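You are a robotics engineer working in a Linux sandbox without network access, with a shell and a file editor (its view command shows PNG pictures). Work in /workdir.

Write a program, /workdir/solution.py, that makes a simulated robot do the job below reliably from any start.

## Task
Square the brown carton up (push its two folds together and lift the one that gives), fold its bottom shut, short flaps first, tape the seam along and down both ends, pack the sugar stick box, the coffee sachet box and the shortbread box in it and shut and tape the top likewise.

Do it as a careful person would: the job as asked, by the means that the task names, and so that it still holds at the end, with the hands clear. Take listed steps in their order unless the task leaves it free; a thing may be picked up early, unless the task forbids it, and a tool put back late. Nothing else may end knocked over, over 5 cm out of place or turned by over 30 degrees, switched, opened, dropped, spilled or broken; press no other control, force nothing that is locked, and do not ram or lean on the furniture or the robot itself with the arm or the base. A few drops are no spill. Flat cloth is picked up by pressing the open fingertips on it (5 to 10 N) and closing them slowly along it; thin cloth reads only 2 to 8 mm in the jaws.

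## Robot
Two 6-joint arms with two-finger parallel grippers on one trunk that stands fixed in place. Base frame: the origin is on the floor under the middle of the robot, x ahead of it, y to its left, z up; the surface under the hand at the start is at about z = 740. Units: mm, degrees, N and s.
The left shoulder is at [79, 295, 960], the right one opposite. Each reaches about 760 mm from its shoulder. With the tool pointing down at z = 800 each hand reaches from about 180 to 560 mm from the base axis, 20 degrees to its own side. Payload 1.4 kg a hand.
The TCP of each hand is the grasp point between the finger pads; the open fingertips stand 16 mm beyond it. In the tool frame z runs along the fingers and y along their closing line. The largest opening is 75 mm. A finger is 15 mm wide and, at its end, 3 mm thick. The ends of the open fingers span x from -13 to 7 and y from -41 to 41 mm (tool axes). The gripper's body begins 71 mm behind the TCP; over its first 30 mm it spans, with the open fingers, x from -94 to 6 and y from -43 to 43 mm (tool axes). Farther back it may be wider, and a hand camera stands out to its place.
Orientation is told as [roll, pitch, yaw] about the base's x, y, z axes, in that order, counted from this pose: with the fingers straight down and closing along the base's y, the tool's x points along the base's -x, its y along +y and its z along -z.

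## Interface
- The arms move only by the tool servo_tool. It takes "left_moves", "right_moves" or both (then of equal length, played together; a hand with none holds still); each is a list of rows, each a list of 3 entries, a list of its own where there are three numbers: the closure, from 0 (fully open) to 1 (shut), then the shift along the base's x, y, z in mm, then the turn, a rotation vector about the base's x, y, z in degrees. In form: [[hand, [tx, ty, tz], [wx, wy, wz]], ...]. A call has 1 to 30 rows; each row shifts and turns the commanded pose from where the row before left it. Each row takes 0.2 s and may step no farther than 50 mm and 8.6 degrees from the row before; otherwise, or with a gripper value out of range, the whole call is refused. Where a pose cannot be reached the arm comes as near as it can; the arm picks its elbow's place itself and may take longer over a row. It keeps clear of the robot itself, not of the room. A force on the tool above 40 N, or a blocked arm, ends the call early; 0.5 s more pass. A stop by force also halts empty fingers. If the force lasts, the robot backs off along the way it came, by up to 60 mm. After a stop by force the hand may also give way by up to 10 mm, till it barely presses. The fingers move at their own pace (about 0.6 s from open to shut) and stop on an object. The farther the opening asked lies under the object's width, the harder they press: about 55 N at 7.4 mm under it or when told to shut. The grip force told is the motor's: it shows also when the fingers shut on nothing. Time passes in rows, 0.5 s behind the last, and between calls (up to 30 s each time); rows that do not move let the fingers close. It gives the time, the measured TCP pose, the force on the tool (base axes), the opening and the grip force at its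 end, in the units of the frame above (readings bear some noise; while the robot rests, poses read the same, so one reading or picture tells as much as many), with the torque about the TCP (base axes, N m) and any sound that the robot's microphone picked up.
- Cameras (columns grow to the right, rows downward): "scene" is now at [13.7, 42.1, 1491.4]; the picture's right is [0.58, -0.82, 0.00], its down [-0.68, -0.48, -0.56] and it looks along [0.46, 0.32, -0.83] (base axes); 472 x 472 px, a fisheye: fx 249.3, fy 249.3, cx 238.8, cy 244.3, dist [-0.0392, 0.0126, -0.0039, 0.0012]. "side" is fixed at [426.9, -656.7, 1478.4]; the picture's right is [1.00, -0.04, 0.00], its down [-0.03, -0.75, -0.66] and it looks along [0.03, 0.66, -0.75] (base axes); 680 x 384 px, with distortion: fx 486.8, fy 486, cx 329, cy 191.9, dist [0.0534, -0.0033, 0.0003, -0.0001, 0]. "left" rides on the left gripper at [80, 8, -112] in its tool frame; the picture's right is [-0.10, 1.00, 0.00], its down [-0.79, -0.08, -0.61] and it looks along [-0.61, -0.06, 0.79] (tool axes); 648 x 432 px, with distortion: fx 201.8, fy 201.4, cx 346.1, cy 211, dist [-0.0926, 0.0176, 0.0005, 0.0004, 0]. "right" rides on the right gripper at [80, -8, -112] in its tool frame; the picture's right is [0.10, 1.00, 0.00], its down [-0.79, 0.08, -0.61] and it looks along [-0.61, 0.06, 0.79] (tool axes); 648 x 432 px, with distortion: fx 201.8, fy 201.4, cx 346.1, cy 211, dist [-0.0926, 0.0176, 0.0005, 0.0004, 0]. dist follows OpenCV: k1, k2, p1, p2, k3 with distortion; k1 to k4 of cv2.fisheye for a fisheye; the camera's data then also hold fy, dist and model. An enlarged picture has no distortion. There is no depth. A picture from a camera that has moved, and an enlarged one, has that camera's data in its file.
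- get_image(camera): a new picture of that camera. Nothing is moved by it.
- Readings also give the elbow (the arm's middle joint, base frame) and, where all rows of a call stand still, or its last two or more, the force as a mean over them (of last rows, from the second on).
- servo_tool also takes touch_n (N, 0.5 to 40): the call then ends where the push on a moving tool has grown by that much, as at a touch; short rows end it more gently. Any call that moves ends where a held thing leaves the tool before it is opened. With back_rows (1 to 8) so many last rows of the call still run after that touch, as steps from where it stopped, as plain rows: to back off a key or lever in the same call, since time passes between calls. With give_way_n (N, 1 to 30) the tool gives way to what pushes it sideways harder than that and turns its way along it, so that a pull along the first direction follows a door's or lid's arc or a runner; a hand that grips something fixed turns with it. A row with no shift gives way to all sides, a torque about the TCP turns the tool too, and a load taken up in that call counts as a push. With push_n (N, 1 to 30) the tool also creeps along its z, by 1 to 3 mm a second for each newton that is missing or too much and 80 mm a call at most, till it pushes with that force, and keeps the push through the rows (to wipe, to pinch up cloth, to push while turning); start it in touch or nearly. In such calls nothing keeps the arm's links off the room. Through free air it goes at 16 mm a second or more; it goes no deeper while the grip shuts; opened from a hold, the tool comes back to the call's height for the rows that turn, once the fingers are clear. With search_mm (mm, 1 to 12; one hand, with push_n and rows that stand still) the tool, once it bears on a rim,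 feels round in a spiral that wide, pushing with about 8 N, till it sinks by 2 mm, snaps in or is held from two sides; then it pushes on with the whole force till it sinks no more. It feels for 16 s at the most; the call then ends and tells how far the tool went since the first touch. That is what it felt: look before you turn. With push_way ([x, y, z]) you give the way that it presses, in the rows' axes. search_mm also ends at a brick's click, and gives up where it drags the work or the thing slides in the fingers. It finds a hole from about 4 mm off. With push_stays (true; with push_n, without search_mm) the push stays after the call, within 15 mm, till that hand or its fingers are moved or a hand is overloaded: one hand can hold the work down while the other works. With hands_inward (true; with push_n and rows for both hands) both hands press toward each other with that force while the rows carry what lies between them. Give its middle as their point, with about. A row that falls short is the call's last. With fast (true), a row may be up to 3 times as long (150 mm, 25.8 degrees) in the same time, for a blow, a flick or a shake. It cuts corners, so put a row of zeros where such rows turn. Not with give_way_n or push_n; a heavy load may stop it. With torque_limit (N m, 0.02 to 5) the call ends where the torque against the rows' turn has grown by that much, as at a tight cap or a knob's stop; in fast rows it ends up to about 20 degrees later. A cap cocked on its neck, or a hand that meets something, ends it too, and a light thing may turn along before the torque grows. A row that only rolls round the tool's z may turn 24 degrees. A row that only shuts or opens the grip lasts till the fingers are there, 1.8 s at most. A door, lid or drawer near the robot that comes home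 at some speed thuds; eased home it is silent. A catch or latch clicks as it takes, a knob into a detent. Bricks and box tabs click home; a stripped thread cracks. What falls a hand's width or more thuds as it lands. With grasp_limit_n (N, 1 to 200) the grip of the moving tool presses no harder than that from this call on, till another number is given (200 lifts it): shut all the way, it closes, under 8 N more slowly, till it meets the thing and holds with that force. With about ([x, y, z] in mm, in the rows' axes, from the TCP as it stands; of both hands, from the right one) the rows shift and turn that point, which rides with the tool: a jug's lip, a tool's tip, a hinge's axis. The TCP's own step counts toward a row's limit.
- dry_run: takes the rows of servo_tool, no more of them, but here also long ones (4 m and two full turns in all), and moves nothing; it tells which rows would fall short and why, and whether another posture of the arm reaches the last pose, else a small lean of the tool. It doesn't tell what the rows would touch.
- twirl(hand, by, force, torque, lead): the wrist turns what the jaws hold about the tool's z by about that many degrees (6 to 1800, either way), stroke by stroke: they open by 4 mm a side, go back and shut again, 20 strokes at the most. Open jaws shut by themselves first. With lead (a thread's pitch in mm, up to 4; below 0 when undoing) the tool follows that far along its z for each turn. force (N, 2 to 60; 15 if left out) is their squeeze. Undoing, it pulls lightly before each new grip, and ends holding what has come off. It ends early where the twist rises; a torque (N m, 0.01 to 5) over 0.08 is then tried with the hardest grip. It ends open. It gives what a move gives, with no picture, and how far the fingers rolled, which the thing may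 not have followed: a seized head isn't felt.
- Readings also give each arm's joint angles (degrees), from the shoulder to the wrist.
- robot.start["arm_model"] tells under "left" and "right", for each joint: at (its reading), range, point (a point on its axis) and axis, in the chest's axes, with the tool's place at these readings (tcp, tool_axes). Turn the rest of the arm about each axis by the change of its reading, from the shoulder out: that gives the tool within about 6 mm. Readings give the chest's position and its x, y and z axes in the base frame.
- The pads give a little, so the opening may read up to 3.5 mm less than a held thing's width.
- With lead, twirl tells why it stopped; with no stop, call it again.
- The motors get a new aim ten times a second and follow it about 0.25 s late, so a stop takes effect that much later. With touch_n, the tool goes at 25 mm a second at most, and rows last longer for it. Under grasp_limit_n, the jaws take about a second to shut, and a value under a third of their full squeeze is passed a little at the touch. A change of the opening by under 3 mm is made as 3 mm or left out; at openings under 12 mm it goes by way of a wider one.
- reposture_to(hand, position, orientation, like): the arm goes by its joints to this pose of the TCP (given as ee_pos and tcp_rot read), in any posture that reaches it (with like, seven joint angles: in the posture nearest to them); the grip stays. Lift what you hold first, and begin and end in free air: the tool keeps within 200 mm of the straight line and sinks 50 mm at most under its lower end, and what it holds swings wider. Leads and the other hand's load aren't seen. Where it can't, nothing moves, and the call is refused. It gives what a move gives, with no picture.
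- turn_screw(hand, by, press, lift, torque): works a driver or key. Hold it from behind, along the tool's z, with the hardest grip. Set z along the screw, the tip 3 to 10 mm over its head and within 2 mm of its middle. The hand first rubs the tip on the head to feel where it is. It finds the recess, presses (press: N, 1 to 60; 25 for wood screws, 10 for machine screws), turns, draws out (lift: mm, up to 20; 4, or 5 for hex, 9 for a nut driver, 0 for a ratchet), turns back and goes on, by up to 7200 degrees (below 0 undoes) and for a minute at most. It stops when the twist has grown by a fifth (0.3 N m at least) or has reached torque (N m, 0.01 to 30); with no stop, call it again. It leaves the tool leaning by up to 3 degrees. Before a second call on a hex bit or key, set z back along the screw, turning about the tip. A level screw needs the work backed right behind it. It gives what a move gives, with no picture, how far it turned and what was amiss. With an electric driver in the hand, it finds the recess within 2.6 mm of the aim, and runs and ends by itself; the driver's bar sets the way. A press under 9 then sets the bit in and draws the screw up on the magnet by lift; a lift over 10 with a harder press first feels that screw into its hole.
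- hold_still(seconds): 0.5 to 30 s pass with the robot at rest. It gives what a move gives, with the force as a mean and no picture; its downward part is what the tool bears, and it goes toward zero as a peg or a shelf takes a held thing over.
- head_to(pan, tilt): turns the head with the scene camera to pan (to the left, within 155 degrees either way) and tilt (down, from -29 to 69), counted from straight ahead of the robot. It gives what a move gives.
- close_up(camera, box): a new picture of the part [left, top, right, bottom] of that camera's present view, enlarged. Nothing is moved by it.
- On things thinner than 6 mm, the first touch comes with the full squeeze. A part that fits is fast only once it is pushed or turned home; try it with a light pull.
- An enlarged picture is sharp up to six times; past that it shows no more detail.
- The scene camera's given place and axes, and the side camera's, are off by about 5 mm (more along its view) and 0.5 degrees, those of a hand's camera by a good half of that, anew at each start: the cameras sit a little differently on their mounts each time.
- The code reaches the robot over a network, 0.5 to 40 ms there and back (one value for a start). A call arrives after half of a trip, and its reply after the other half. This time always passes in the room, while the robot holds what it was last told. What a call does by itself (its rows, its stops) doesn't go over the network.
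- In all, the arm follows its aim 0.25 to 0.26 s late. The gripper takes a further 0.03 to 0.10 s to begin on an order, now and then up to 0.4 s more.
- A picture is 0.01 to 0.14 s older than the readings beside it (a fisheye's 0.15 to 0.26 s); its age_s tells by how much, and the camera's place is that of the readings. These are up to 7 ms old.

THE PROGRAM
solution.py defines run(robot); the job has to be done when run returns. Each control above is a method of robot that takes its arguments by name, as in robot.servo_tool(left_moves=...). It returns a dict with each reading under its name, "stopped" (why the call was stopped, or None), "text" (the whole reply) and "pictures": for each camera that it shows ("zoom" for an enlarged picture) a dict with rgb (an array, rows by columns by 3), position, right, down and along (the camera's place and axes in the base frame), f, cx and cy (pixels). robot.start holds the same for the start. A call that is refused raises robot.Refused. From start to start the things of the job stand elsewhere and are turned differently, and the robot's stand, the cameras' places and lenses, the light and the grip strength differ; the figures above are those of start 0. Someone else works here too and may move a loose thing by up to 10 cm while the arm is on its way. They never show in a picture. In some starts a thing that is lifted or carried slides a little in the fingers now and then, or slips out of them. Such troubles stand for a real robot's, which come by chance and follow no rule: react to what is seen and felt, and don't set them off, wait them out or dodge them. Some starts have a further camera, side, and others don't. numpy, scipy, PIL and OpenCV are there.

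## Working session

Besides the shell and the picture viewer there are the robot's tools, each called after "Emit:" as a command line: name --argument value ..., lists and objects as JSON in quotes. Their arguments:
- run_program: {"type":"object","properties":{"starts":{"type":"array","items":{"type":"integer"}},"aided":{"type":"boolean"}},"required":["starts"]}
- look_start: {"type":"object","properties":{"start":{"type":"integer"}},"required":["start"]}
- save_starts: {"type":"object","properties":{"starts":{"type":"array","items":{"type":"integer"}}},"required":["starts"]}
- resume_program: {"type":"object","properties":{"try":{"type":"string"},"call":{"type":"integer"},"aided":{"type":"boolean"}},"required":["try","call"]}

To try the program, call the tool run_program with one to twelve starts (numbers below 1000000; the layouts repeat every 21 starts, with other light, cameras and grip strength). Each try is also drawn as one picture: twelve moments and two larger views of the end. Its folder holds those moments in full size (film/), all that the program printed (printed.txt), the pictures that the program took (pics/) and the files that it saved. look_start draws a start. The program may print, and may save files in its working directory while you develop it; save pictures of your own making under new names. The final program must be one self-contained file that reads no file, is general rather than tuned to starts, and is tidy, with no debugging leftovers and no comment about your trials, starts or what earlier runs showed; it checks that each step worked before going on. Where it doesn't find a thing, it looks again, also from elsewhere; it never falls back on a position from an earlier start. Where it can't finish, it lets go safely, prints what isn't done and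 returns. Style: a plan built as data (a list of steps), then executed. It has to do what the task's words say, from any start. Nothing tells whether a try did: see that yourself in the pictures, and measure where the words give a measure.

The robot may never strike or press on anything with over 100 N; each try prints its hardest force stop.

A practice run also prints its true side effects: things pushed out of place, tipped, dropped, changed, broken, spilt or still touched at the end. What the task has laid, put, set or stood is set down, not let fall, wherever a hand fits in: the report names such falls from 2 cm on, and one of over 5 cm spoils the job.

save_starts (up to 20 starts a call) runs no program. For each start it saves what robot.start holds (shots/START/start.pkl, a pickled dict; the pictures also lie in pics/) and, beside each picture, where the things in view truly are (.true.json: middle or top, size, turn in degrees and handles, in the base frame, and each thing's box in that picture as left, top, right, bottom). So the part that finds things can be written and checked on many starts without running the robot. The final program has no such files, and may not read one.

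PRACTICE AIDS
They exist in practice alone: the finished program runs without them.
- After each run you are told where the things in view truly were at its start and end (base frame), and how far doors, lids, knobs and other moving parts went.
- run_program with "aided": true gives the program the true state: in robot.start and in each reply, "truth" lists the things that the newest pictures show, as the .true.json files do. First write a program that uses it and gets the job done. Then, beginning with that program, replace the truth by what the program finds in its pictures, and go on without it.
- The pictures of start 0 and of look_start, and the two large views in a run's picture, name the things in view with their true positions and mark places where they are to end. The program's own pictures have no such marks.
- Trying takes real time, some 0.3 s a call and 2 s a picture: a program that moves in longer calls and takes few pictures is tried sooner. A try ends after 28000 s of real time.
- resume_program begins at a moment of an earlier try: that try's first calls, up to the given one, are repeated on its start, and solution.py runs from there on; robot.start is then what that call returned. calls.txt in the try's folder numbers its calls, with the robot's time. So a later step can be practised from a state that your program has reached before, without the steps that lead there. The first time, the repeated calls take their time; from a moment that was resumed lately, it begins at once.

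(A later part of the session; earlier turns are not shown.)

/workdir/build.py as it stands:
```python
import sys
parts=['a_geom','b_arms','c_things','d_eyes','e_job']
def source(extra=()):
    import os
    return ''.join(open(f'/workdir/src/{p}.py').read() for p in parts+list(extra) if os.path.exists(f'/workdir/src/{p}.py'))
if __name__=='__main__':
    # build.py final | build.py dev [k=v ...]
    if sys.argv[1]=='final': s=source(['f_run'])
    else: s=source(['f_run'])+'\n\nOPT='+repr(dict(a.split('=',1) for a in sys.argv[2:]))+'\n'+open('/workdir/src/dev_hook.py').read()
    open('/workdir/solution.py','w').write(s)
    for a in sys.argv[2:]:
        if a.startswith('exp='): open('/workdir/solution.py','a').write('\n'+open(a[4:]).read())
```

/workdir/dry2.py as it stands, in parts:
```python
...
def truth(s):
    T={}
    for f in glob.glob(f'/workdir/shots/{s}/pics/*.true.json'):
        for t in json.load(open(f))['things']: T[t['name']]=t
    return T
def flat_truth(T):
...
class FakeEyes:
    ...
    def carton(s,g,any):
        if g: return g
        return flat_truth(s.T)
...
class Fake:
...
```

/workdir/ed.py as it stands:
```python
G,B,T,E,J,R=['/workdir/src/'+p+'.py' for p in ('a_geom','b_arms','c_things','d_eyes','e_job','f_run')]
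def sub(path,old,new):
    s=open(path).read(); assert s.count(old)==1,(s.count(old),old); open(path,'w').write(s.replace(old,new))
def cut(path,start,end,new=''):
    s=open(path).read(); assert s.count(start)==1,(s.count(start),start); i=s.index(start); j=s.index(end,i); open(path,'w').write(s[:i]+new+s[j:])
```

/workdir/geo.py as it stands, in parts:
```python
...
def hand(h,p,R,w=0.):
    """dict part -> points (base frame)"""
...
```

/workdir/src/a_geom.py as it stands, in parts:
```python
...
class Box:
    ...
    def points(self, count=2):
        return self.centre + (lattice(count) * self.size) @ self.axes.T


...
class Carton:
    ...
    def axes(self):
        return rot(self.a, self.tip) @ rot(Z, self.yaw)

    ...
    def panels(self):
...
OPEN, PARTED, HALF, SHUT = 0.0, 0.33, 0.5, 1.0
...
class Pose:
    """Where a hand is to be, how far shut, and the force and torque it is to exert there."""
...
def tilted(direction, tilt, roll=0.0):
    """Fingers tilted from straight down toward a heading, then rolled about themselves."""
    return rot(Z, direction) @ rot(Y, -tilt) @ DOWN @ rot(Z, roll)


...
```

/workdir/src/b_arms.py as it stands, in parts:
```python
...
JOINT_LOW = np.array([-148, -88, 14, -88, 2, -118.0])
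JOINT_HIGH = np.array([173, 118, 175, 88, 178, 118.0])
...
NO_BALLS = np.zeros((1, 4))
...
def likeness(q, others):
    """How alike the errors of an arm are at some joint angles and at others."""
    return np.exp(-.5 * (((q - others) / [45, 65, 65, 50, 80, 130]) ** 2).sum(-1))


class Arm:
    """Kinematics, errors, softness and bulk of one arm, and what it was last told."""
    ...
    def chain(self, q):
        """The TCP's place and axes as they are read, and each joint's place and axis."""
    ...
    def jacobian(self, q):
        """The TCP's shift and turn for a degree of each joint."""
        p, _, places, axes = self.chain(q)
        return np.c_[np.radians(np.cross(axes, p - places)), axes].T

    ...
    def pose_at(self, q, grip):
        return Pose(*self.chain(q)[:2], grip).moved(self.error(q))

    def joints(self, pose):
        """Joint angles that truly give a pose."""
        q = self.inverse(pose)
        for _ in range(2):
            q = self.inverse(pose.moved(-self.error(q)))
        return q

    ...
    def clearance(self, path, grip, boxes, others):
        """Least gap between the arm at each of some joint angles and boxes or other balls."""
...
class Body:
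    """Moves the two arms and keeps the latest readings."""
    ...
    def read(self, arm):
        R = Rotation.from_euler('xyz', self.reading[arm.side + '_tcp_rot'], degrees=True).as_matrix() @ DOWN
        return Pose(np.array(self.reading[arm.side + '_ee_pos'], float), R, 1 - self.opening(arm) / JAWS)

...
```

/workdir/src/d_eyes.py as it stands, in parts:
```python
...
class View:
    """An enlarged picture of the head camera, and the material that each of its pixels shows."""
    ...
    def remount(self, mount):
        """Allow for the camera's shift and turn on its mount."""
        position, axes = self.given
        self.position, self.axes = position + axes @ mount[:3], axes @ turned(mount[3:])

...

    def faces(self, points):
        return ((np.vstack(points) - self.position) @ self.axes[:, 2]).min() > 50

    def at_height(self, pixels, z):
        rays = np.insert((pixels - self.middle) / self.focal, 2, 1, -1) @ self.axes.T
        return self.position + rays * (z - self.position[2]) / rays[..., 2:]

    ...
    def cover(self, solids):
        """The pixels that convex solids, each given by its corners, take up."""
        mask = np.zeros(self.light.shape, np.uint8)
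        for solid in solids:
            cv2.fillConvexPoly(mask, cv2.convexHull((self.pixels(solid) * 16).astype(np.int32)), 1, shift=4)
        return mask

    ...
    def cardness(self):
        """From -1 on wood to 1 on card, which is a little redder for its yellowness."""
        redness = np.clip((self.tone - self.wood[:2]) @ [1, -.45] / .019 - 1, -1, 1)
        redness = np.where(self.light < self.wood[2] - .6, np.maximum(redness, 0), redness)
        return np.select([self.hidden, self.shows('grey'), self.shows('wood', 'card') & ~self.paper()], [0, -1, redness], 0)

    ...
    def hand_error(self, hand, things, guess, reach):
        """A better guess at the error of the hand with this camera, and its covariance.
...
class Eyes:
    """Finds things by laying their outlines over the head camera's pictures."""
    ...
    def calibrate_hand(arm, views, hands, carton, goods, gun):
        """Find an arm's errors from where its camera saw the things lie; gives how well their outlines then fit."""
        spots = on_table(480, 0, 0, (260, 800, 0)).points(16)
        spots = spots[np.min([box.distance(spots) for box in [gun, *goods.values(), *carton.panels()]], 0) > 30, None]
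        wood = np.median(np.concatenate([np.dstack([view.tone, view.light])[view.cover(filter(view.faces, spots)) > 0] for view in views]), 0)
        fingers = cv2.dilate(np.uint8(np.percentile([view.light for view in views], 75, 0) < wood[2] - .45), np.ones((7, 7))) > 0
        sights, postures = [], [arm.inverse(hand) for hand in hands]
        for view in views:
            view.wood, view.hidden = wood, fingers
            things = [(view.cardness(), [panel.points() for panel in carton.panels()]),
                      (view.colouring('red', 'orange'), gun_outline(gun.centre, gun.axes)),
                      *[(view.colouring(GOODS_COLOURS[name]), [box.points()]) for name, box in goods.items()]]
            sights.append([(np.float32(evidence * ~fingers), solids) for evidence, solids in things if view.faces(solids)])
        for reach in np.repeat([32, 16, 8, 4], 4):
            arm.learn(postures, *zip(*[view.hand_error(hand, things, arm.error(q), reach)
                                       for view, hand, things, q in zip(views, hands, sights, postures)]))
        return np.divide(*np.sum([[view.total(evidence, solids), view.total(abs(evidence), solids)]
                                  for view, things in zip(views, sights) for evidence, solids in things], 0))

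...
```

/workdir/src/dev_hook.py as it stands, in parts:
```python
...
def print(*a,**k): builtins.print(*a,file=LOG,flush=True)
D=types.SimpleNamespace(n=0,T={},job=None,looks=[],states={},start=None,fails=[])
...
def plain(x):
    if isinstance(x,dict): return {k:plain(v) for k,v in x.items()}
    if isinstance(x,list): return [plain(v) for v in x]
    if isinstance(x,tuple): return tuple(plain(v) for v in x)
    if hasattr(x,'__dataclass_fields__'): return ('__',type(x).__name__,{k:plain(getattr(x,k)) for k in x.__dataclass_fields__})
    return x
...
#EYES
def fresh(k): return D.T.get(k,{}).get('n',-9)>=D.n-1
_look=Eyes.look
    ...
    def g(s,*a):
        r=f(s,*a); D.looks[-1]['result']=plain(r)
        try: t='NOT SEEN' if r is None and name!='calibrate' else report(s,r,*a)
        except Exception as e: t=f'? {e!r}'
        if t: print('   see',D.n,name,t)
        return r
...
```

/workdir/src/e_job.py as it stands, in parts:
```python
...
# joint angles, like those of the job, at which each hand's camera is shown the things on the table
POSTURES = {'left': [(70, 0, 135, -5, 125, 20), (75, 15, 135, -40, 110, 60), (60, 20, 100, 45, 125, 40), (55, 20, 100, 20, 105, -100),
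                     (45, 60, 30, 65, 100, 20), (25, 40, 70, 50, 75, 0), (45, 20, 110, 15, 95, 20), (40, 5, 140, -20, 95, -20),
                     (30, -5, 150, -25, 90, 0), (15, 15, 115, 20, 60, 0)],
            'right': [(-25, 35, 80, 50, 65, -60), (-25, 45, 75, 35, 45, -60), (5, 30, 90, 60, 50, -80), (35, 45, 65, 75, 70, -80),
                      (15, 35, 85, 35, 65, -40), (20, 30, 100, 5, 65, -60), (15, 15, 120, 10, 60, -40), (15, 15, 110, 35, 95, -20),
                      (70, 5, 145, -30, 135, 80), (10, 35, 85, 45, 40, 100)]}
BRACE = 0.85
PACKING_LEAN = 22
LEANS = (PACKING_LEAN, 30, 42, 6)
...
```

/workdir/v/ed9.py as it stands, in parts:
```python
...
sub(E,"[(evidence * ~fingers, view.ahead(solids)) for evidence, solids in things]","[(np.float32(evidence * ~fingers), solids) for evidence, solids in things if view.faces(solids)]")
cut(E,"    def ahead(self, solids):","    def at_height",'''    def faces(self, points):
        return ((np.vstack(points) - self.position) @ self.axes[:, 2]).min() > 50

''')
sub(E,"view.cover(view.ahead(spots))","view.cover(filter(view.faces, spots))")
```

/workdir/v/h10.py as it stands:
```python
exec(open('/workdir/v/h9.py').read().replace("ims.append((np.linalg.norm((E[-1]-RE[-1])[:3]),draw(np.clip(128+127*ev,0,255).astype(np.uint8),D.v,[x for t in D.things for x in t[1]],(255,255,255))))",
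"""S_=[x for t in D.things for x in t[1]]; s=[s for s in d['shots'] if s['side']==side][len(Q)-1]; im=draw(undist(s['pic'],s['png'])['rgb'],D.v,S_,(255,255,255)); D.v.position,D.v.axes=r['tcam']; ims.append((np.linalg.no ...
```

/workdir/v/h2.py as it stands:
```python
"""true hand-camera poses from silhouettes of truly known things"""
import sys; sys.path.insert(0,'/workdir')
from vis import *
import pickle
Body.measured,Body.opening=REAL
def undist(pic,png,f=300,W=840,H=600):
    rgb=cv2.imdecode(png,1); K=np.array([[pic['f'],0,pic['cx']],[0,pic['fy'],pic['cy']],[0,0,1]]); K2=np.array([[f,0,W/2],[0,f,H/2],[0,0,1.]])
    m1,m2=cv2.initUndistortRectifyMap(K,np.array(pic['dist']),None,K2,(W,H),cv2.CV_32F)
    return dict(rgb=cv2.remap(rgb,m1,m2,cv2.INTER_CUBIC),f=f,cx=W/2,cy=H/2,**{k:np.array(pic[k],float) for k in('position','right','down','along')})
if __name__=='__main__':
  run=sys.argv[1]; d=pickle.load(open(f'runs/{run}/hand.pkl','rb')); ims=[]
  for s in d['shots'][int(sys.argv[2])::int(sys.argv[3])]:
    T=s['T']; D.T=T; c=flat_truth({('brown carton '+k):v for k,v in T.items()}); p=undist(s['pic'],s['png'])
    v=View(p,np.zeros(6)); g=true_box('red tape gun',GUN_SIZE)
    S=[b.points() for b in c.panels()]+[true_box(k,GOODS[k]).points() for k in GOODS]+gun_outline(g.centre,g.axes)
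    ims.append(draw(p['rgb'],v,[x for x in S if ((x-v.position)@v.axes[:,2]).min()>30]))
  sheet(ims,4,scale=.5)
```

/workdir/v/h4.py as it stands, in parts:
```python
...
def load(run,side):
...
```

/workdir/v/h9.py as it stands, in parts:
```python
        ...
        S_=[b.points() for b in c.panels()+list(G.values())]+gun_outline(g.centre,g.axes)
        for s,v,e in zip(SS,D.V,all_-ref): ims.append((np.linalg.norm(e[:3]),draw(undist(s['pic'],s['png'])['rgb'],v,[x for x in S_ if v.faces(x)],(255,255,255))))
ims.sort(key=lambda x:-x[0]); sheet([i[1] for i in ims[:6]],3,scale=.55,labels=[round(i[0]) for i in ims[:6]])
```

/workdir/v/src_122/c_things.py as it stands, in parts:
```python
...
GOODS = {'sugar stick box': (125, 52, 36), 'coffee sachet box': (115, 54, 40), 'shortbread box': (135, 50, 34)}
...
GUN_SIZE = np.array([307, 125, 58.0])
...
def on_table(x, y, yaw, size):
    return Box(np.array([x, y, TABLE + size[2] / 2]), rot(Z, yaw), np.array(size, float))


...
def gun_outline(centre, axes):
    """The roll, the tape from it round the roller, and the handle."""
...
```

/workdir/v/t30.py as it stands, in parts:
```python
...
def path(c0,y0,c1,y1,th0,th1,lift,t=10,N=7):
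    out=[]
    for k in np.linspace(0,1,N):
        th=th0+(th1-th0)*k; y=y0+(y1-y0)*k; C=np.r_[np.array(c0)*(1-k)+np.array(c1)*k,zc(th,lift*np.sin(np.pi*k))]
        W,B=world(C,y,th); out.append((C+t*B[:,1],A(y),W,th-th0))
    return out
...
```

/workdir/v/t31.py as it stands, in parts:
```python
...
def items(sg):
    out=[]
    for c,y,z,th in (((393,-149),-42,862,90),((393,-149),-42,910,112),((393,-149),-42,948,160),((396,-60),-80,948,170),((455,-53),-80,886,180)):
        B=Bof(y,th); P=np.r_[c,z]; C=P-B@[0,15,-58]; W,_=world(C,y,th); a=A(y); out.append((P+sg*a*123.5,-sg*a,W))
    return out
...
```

```bash
cd /workdir; cat > v/p3.py <<'EOF'
import sys; sys.path.insert(0,'/workdir'); sys.path.insert(0,'/workdir/v')
from h4 import *
d=pickle.load(open('runs/125_start10/hand.pkl','rb'))
for side in POSTURES:
    A=Arm(side); SS=[s for s in d['shots'] if s['side']==side]; P=[undist(s['pic'],s['png']) for s in SS]
    own=cv2.dilate(np.uint8(np.percentile([p['rgb'][...,0] for p in P],75,axis=0)<125),np.ones((7,7)))>0
    b=Body(Fake()); b.reading=SS[0]['reading']; h=b.read(A); v=View(P[0],np.zeros(6)); cp=h.R.T@(v.position-h.p); cA=h.R.T@v.axes
    L=[]
    for S in (0,3,6,10,12,15):
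        T=truth(S); c=flat_truth(T); g=T.get('red tape gun'); L.append([[p.points() for p in c.panels()]]+[[on_table(*T[k]['centre'][:2],T[k]['yaw'],GOODS[k]).points()] for k in GOODS]+([gun_outline(*(lambda b:(b.centre,b.axes))(on_table(*g['centre'][:2],g['yaw'],GUN_SIZE)))] if g else []))
    for q in np.array(POSTURES[side],float):
        out=[]; q0=q[5]
        for q6 in range(-100,101,25):
            q[5]=q6; H=A.pose_at(q,OPEN); v.given=(H.p+H.R@cp,H.R@cA); sig=[]
            for things in L:
                v.remount(np.zeros(6)); TH=[(np.float32((v.cover(S)*2.-1)*~own),S) for S in things if v.faces(S)]
                sig.append(np.sqrt(np.trace(v.hand_error(H,TH,np.zeros(6),4)[1][:3,:3])))
            cl=A.clearance([q],OPEN,[on_table(500,0,0,(700,1400,58))],NO_BALLS)[0]
            out.append(f'{q6}:{np.median(sig):.0f}/{np.max(sig):.0f}'+('!' if cl<27 else ''))
        print(side,q[:5].astype(int),int(q0),*out,flush=True)
EOF
time python3 v/p3.py
```

```text
left [ 70   0 135  -5 125] 20 -100:14/16 -75:16/23 -50:25/28 -25:25/29 0:18/24 25:11/11 50:8/12 75:8/9 100:10/13
left [ 75  15 135 -40 110] 60 -100:52/52 -75:52/52 -50:52/52 -25:52/52 0:52/52! 25:52/52! 50:17/52! 75:10/13 100:14/16
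left [ 60  20 100  45 125] 40 -100:9/10 -75:12/16 -50:14/18 -25:13/14 0:9/14 25:7/8 50:5/6 75:6/7 100:15/23
left [ 55  20 100  20 105] -100 -100:16/17 -75:15/21 -50:20/24 -25:22/52 0:17/52 25:12/52 50:9/14 75:8/10 100:9/9
left [ 45  60  30  65 100] 20 -100:13/15 -75:13/17 -50:17/19 -25:16/52 0:49/52 25:28/52 50:30/44 75:18/36 100:10/31
left [25 40 70 50 75] 0 -100:7/10 -75:9/13 -50:9/11 -25:9/11 0:6/12 25:6/8 50:7/9 75:8/9 100:10/13
left [ 45  20 110  15  95] 20 -100:10/13 -75:10/19 -50:13/16 -25:10/15 0:8/10 25:6/6 50:6/7 75:6/7 100:9/10
left [ 40   5 140 -20  95] -20 -100:9/10 -75:10/16 -50:11/14 -25:10/11 0:6/52 25:6/52 50:6/20 75:7/21 100:8/12
left [ 30  -5 150 -25  90] 0 -100:7/9 -75:8/16 -50:10/14 -25:9/10 0:6/24 25:7/13 50:6/16 75:9/17 100:18/23
left [ 15  15 115  20  60] 0 -100:6/8 -75:7/14 -50:6/13 -25:6/12 0:5/8 25:5/7 50:5/7 75:7/9 100:10/20
right [-25  35  80  50  65] -60 -100:17/20 -75:16/19 -50:12/17 -25:32/50 0:49/52 25:52/52 50:52/52 75:30/52 100:28/36
right [-25  45  75  35  45] -60 -100:18/23 -75:17/20 -50:27/38 -25:39/45 0:52/52 25:52/52 50:52/52 75:32/52 100:32/38
right [ 5 30 90 60 50] -80 -100:33/37 -75:32/36 -50:22/33 -25:18/32 0:8/11 25:7/9 50:8/10 75:11/15 100:14/20
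right [35 45 65 75 70] -80 -100:16/19 -75:20/22 -50:27/34 -25:30/35 0:10/26 25:11/19 50:6/7 75:5/8 100:12/14
right [15 35 85 35 65] -40 -100:29/33 -75:37/39 -50:30/31 -25:22/23 0:17/19 25:22/24 50:21/44 75:10/21 100:9/13
right [ 20  30 100   5  65] -60 -100:28/32 -75:34/39 -50:21/22 -25:17/19 0:15/19 25:20/25 50:31/43 75:27/52 100:13/22
right [ 15  15 120  10  60] -40 -100:28/31 -75:32/33 -50:29/31 -25:25/28 0:19/22 25:20/25 50:17/30 75:8/8 100:8/10
right [ 15  15 110  35  95] -20 -100:20/23 -75:16/17 -50:9/15 -25:7/8 0:7/11 25:9/37 50:12/52 75:52/52 100:52/52
right [ 70   5 145 -30 135] 80 -100:21/30 -75:30/33 -50:29/34 -25:17/22 0:13/18! 25:12/18! 50:14/23! 75:7/9 100:9/10
right [10 35 85 45 40] 100 -100:26/28 -75:27/29 -50:25/27 -25:22/25 0:23/25 25:24/32 50:9/11 75:9/12 100:10/12
real	0m23.349s
user	0m41.261s
sys	0m0.232s
```

```bash
cd /workdir; cat v/p1.py; python3 - <<'EOF'
import sys; sys.path.insert(0,'/workdir')
from dry2 import *
for S in range(21):
    g=truth(S).get('red tape gun'); print(S,g and (np.round(g['centre'][:2]).tolist(),round(g['yaw'])),end='; ')
EOF
```

```text
"""choose calibration postures"""
import sys; sys.path.insert(0,'/workdir')
from dry2 import *
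import pickle
Q=pickle.load(open('v/Q.pkl','rb')); rng=np.random.default_rng(0)
LAY=[]
for S in range(21):
    T=truth(S); c=flat_truth(T); P=Box(c.centre,rot(Z,c.yaw),np.array([410,270,0])).points(2)[::2]; pts=[P,(P+P[[1,3,0,2]])/2]
    for k in GOODS: pts.append(on_table(*T[k]['centre'][:2],T[k]['yaw'],GOODS[k]).points(2)[[1,7]])
    pts.append(np.array([[480,-480,769],[580,-470,769.]])); LAY.append(np.concatenate(pts))
def cam(A,q):
    p,R,_,_=A.chain(q); s=-A.sign; return p,p+R@[80,8*s,-112],R@np.array([[-.1*s,1,0],[-.79,-.08*s,-.61],[-.61,-.06*s,.79]]).T
def seen(A,q,P):
    p,c,M=cam(A,q); L=(P-c)@M; u=L[:,:2]/np.maximum(L[:,2:],1)
    return (L[:,2]>60)&(abs(u[:,0])<1.3)&(u[:,1]>-.92)&((u[:,1]<.05)|((abs(u[:,0])>.75)&(u[:,1]<.9))),p,c,M,L
def cov(A,q,P):
    ok,p,c,M,L=seen(A,q,P); I=np.diag([1/900]*3+[1/100]*3)
    for x,l in zip(P[ok],L[ok]):
        D=np.array([[1,0,-l[0]/l[2]],[0,1,-l[1]/l[2]]])@M.T@np.c_[np.eye(3),np.cross(np.eye(3),x-p).T*np.pi/180]; I=I+D.T@D/(2**2+(l[2]/200)**2)
    return np.linalg.inv(I)
def bestroll(A,q,P): return max(range(-100,101,20),key=lambda r:seen(A,np.r_[q[:5],r],P)[0].sum()-abs(r)/300)
def jac(A,q): p,M,pl,ax=A.chain(q); return np.r_[np.cross(ax,p-pl).T*np.pi/180,ax.T]
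def kern(A,Q1,Q2):
    J1,J2=[np.concatenate([jac(A,q) for q in x]) for x in (Q1,Q2)]; d=(Q1[:,None]-Q2)/[45,65,65,50,80,130]
    return 3*J1@J2.T+np.kron(np.exp(-.5*(d**2).sum(2)),np.diag([25]*3+[.8]*3))
for side in ('left','right'):
    A=Arm(side); Wk=[]
    for k,v in Q.items():
        if k[0]==side and not k[1].startswith(('lift_gun','leave_gun','rest_gun')):
            v=np.array(v)[:,:6]; Wk+=list(v[np.linspace(0,len(v)-1,6 if 'tape' in k[1] or 'push' in k[1] else 3).astype(int)])
    Wk=np.array(Wk); C=[]
    while len(C)<400:
        q=np.round((Wk[rng.integers(len(Wk))]+rng.normal(size=6)*[6,10,10,14,10,0])/5)*5
        if (q<JOINT_LOW+12).any() or (q>JOINT_HIGH-12).any(): continue
        covs=[];ok=True
        for P in LAY[len(C)%3::3]:
            qq=np.r_[q[:5],bestroll(A,q,P)]; B=A.balls(qq,OPEN)
            if (B[:,2]-B[:,3]).min()<850 or (B[:,0]+B[:,3]).max()>620 or A.clearance([qq],OPEN,[],np.array([[0,0,0,0]]))[0]<30: ok=False;break
            covs.append(cov(A,qq,P))
        if ok and np.sqrt(np.trace(np.mean(covs,0)[:3,:3]))<5: C.append((qq,np.mean(covs,0)))
    Cq=np.array([c[0] for c in C]); All=np.r_[Wk,Cq]; Kk=kern(A,All,All); n=len(Wk); pos=np.array([6*i+j for i in range(n) for j in range(3)]); chosen=[]
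    for it in range(16):
        def gain(i): s=slice(6*(n+i),6*(n+i)+6); X_=Kk[pos][:,s] if 0 else Kk[s][:,pos]; return np.trace(X_.T@np.linalg.solve(Kk[s,s]+C[i][1],X_)) if 0 else (X_*np.linalg.solve(Kk[s,s]+C[i][1],X_)).sum()
        i=max(range(len(C)),key=gain); s=slice(6*(n+i),6*(n+i)+6); Kk=Kk-Kk[:,s]@np.linalg.solve(Kk[s,s]+C[i][1],Kk[s]); chosen.append(i)
        v=Kk[pos,pos].reshape(-1,3).sum(1); print(side,it+1,Cq[i].astype(int).tolist(),'meas %.1f'%np.sqrt(np.trace(C[i][1][:3,:3])),'rms %.1f max %.1f'%(np.sqrt(v.mean()),np.sqrt(v.max())))
0 None; 1 None; 2 None; 3 None; 4 None; 5 None; 6 None; 7 None; 8 None; 9 None; 10 None; 11 ([540.0, -490.0], 9); 12 None; 13 None; 14 None; 15 None; 16 None; 17 None; 18 None; 19 None; 20 None; 
```

```bash
cd /workdir; cat > v/ed13.py <<'EOF'
import sys; sys.path.insert(0,'/workdir')
from ed import *
cut(E,"    def faces(self, points):","    def at_height",'''    def ahead(self, solids):
        """What lies of some solids before the camera."""
        parts = [solid[(solid - self.position) @ self.axes[:, 2] > 40] for solid in solids]
        return [part for part in parts if len(part)]

''')
sub(E,"view.cover(filter(view.faces, spots))","view.cover(view.ahead(spots))")
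sub(E,"(view.cardness(), [panel.points() for panel in carton.panels()]),\n                      (view.col","(view.cardness(), [panel.points(5) for panel in carton.panels()]),\n                      (view.col")
sub(E,"(np.float32(evidence * ~fingers), solids) for evidence, solids in things if view.faces(solids)]","(np.float32(evidence * ~fingers), view.ahead(solids)) for evidence, solids in things if view.ahead(solids)]")
sub('/workdir/v/h9.py',"[x for x in S_ if v.faces(x)]","v.ahead(S_)")
EOF
python3 v/ed13.py; for f in runs/1[12]*/track.txt; do echo $(echo $f | sed 's/.*start//;s/.track.*//') $(grep -o -m1 'red\[[^ ]*' $f); done | sort -n | awk '!s[$1]++' | tr '\n' ';'
cat > v/p4.py <<'EOF'
import sys; sys.path.insert(0,'/workdir'); sys.path.insert(0,'/workdir/v')
from h4 import *
Q=pickle.load(open('v/Q.pkl','rb')); rng=np.random.default_rng(0); side=sys.argv[1]
d=pickle.load(open('runs/125_start10/hand.pkl','rb'))
A=Arm(side); SS=[s for s in d['shots'] if s['side']==side]; P=[undist(s['pic'],s['png']) for s in SS]
own=cv2.dilate(np.uint8(np.percentile([p['rgb'][...,0] for p in P],75,axis=0)<125),np.ones((7,7)))>0
b=Body(Fake()); b.reading=SS[0]['reading']; h=b.read(A); v=View(P[0],np.zeros(6)); cp=h.R.T@(v.position-h.p); cA=h.R.T@v.axes
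L=[]
for S,g in zip((0,3,6,10,12,15),((602,-500,18),(500,-560,20),(540,-490,9),(600,-520,30),(580,-540,10),(560,-480,-10))):
    T=truth(S); c=flat_truth(T); g=on_table(*g,GUN_SIZE); L.append([[p.points(5) for p in c.panels()]]+[[on_table(*T[k]['centre'][:2],T[k]['yaw'],GOODS[k]).points()] for k in GOODS]+[gun_outline(g.centre,g.axes)])
def cov(q,things):
    H=A.pose_at(q,OPEN); v.given=(H.p+H.R@cp,H.R@cA); v.remount(np.zeros(6)); TH=[(np.float32((v.cover(v.ahead(S))*2.-1)*~own*.8),v.ahead(S)) for S in things if v.ahead(S)]
    return v.hand_error(H,TH,np.zeros(6),4)[1]
def kern(Q1):
    J=np.concatenate([A.jacobian(q) for q in Q1]); return 3*J@J.T+np.kron(likeness(Q1[:,None],Q1),np.diag([25]*3+[.8]*3))
Wk=[]
for k,x in Q.items():
    if k[0]==side and not k[1].startswith(('lift_gun','leave_gun','rest_gun')):
        x=np.array(x)[:,:6]; Wk+=list(x[np.linspace(0,len(x)-1,6 if 'tape' in k[1] or 'push' in k[1] else 3).astype(int)])
Wk=np.array(Wk); C=[]; low=[on_table(500,0,0,(700,1400,58)),on_table(720,-100,0,(150,900,210))]
while len(C)<300:
    q=np.round((Wk[rng.integers(len(Wk))]+rng.normal(size=6)*[6,10,10,14,10,50])/5)*5
    if (q<JOINT_LOW+12).any() or (q>JOINT_HIGH-12).any() or A.clearance([q],OPEN,low,NO_BALLS)[0]<36: continue
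    if np.trace(cov(q,L[len(C)%6])[:3,:3])>100: continue
    C.append((q,np.mean([cov(q,t) for t in L],0)))
Cq=np.array([c[0] for c in C]); Kk=kern(np.r_[Wk,Cq]); n=len(Wk); pos=np.array([6*i+j for i in range(n) for j in range(3)]); chosen=[]
for it in range(14):
    def gain(i): s=slice(6*(n+i),6*(n+i)+6); X_=Kk[s][:,pos]; return (X_*np.linalg.solve(Kk[s,s]+C[i][1],X_)).sum()
    i=max([i for i in range(len(C)) if i not in chosen],key=gain); s=slice(6*(n+i),6*(n+i)+6); Kk=Kk-Kk[:,s]@np.linalg.solve(Kk[s,s]+C[i][1],Kk[s]); chosen.append(i)
    x=Kk[pos,pos].reshape(-1,3).sum(1); print(side,it+1,Cq[i].astype(int).tolist(),A.chain(Cq[i])[0].round(),'meas %.1f'%np.sqrt(np.trace(C[i][1][:3,:3])),'rms %.1f max %.1f'%(np.sqrt(x.mean()),np.sqrt(x.max())))
# order as a short tour
import itertools
S=[Cq[i] for i in chosen[:12]]; park=A.joints(Pose(np.array([260,-520.0*A.sign,980]),tilted(-25*A.sign,25),OPEN))
dist=lambda a,b:abs((a-b)*[2,2,1.5,1,1,.7]).max(); cost=lambda o:sum(dist(a,b) for a,b in zip([park]+o,o+[park]))
for _ in range(5000):
    i,j=sorted(rng.integers(13,size=2)); o=S[:i]+S[i:j][::-1]+S[j:]
    if cost(o)<cost(S): S=o
print([tuple(q.astype(int).tolist()) for q in S])
EOF
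export OMP_NUM_THREADS=1; (python3 v/p4.py left > v/o1.txt & python3 v/p4.py right > v/o2.txt; wait); cat v/o1.txt v/o2.txt
```

```text
1 red[602,-469,769]18;3 red[465,-430,769]53;4 red[555,-651,769]9;5;6 red[523,-457,769]17;7 red[581,-503,769]-1;8 red[499,-632,769]16;9 red[456,-431,769]58;10 red[459,-502,769]-10;11 red[458,-422,769]55;12 red[455,-425,769]58;left 1 [40, 20, 115, 10, 105, 10] [409.  53. 859.] meas 5.0 rms 8.1 max 12.4
left 2 [20, 40, 80, 40, 85, -15] [505. 135. 851.] meas 4.5 rms 7.0 max 11.4
left 3 [40, 5, 145, -25, 110, -5] [390. 102. 874.] meas 6.4 rms 6.1 max 10.9
left 4 [55, 20, 105, 35, 110, 40] [312.  -7. 880.] meas 5.6 rms 5.7 max 10.7
left 5 [45, 65, 30, 75, 90, 40] [406. -86. 867.] meas 5.5 rms 5.4 max 10.2
left 6 [30, 0, 145, -15, 90, 25] [370. 100. 873.] meas 4.4 rms 5.1 max 10.1
left 7 [15, 30, 100, 25, 50, 5] [440.  85. 878.] meas 5.1 rms 4.9 max 10.0
left 8 [65, -5, 160, -25, 130, -65] [302. 106. 899.] meas 10.2 rms 4.8 max 9.7
left 9 [60, 15, 130, -30, 110, 90] [ 324. -126.  945.] meas 8.0 rms 4.6 max 9.5
left 10 [45, 25, 105, 15, 105, -45] [439.  25. 884.] meas 9.0 rms 4.5 max 9.4
left 11 [35, -10, 135, 15, 105, 15] [348. 137. 919.] meas 5.6 rms 4.4 max 9.4
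left 12 [35, 25, 105, 15, 70, 70] [390. -48. 902.] meas 6.2 rms 4.3 max 9.4
left 13 [55, 45, 70, 35, 85, -85] [ 412. -152.  885.] meas 10.6 rms 4.2 max 9.3
left 14 [40, 10, 140, -25, 95, -20] [394.  58. 867.] meas 7.8 rms 4.2 max 9.3
[(45, 65, 30, 75, 90, 40), (20, 40, 80, 40, 85, -15), (15, 30, 100, 25, 50, 5), (35, 25, 105, 15, 70, 70), (60, 15, 130, -30, 110, 90), (55, 20, 105, 35, 110, 40), (40, 20, 115, 10, 105, 10), (45, 25, 105, 15, 105, -45), (40, 5, 145, -25, 110, -5), (65, -5, 160, -25, 130, -65), (35, -10, 135, 15, 105, 15), (30, 0, 145, -15, 90, 25)]
right 1 [5, 20, 110, 25, 95, -30] [ 464. -301.  865.] meas 4.7 rms 8.6 max 11.5
right 2 [30, 40, 75, 55, 60, -100] [458. -17. 878.] meas 9.6 rms 7.1 max 10.8
right 3 [-25, 45, 80, 30, 40, -45] [ 559. -414.  857.] meas 5.7 rms 6.1 max 10.5
right 4 [0, 40, 70, 65, 100, -65] [ 502. -368.  903.] meas 5.7 rms 5.7 max 10.3
right 5 [30, 30, 100, 0, 75, -20] [509.  -8. 892.] meas 9.6 rms 5.5 max 10.0
right 6 [-35, 40, 85, 60, 70, 80] [ 442. -449.  857.] meas 7.9 rms 5.2 max 9.9
right 7 [20, 35, 90, 40, 50, -55] [447. -75. 861.] meas 9.0 rms 5.0 max 9.9
right 8 [20, 25, 100, 40, 100, 0] [ 432. -195.  867.] meas 5.1 rms 4.9 max 9.9
right 9 [-20, 35, 80, 60, 60, -55] [ 467. -393.  890.] meas 5.3 rms 4.7 max 9.8
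right 10 [85, 5, 145, -40, 150, 65] [218.  79. 958.] meas 13.1 rms 4.6 max 8.2
right 11 [25, 30, 100, 45, 40, -95] [381. -41. 864.] meas 9.3 rms 4.5 max 8.2
right 12 [-35, 40, 85, 30, 45, -105] [ 543. -532.  875.] meas 5.6 rms 4.4 max 8.2
right 13 [30, 35, 75, 75, 90, -95] [ 433. -135.  909.] meas 9.7 rms 4.3 max 8.2
right 14 [0, 15, 105, 45, 55, 15] [ 402. -195.  937.] meas 7.3 rms 4.2 max 8.2
[(-35, 40, 85, 60, 70, 80), (5, 20, 110, 25, 95, -30), (20, 25, 100, 40, 100, 0), (30, 30, 100, 0, 75, -20), (85, 5, 145, -40, 150, 65), (30, 40, 75, 55, 60, -100), (25, 30, 100, 45, 40, -95), (20, 35, 90, 40, 50, -55), (0, 40, 70, 65, 100, -65), (-20, 35, 80, 60, 60, -55), (-25, 45, 80, 30, 40, -45), (-35, 40, 85, 30, 45, -105)]
```

```bash
cd /workdir; cat > v/ed14.py <<'EOF'
import sys; sys.path.insert(0,'/workdir')
from ed import *
cut(J,"POSTURES = {","BRACE = ",'''POSTURES = {
    'left': [(45, 65, 30, 75, 90, 40), (20, 40, 80, 40, 85, -15), (15, 30, 100, 25, 50, 5), (35, 25, 105, 15, 70, 70),
             (60, 15, 130, -30, 110, 90), (55, 20, 105, 35, 110, 40), (40, 20, 115, 10, 105, 10), (45, 25, 105, 15, 105, -45),
             (40, 5, 145, -25, 110, -5), (65, -5, 160, -25, 130, -65), (35, -10, 135, 15, 105, 15), (30, 0, 145, -15, 90, 25)],
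    'right': [(-35, 40, 85, 60, 70, 80), (5, 20, 110, 25, 95, -30), (20, 25, 100, 40, 100, 0), (30, 30, 100, 0, 75, -20),
              (85, 5, 145, -40, 150, 65), (30, 40, 75, 55, 60, -100), (25, 30, 100, 45, 40, -95), (20, 35, 90, 40, 50, -55),
              (0, 40, 70, 65, 100, -65), (-20, 35, 80, 60, 60, -55), (-25, 45, 80, 30, 40, -45), (-35, 40, 85, 30, 45, -105)]}
''')
sub('/workdir/src/dev_hook.py',"def fresh(k):","""_ch=Eyes.calibrate_hand
def ch(arm,views,hands,*things):
    pickle.dump(plain(dict(side=arm.side,pics=D.hp[-len(views):],hands=hands,things=list(things),T=dict(D.T))),open(f'cal_{arm.side}.pkl','wb')); return _ch(arm,views,hands,*things)
Eyes.calibrate_hand=staticmethod(ch); _hv=Eyes.hand_view; D.hp=[]
def hv(s,arm):
    v=_hv(s,arm); p=D.last['pictures'][arm.side]; D.hp.append(dict(pic={k:x for k,x in p.items() if k!='rgb'},png=cv2.imencode('.png',p['rgb'])[1])); return v
Eyes.hand_view=hv
def fresh(k):""")
EOF
python3 v/ed14.py; python3 build.py dev; python3 -c "import solution"; cat sm.sh pr.sh
```

```text
#!/bin/bash
# sm.sh PREFIX : only the unusual lines of the logs
for d in $(ls -d runs/${1}*); do echo "== $d"; grep -E "FAILED|!!|stop|moved|NOT SEEN|Error|line |Not done|packed and|tape the|pack the|tint|tips|TRUE" $d/log.txt | grep -v "^Could\|(448,-95) yaw -45 l86 r86 f90 b90 -> (4[67].,-[78].)" | cut -c1-170 | sed 's/  */ /g;s/\. / /g;s/\.\]/]/g;s/\[ /[/g' | awk '/tint/{m=99;for(i=2;i<=NF;i++){g=$i;gsub(/[^0-9-]/,"",g);if(g+0<m)m=g+0}; printf " tintmin %d\n",m;next}{print}'; done
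#!/bin/bash
# pr.sh [prefix] : log of the newest run(s)
for d in $(ls -d runs/${1:-$(ls runs | tail -1)}*); do echo "== $d"; cut -c1-190 $d/log.txt | sed 's/  */ /g;s/\. / /g;s/\.\]/]/g;s/\[ /[/g'; done
```

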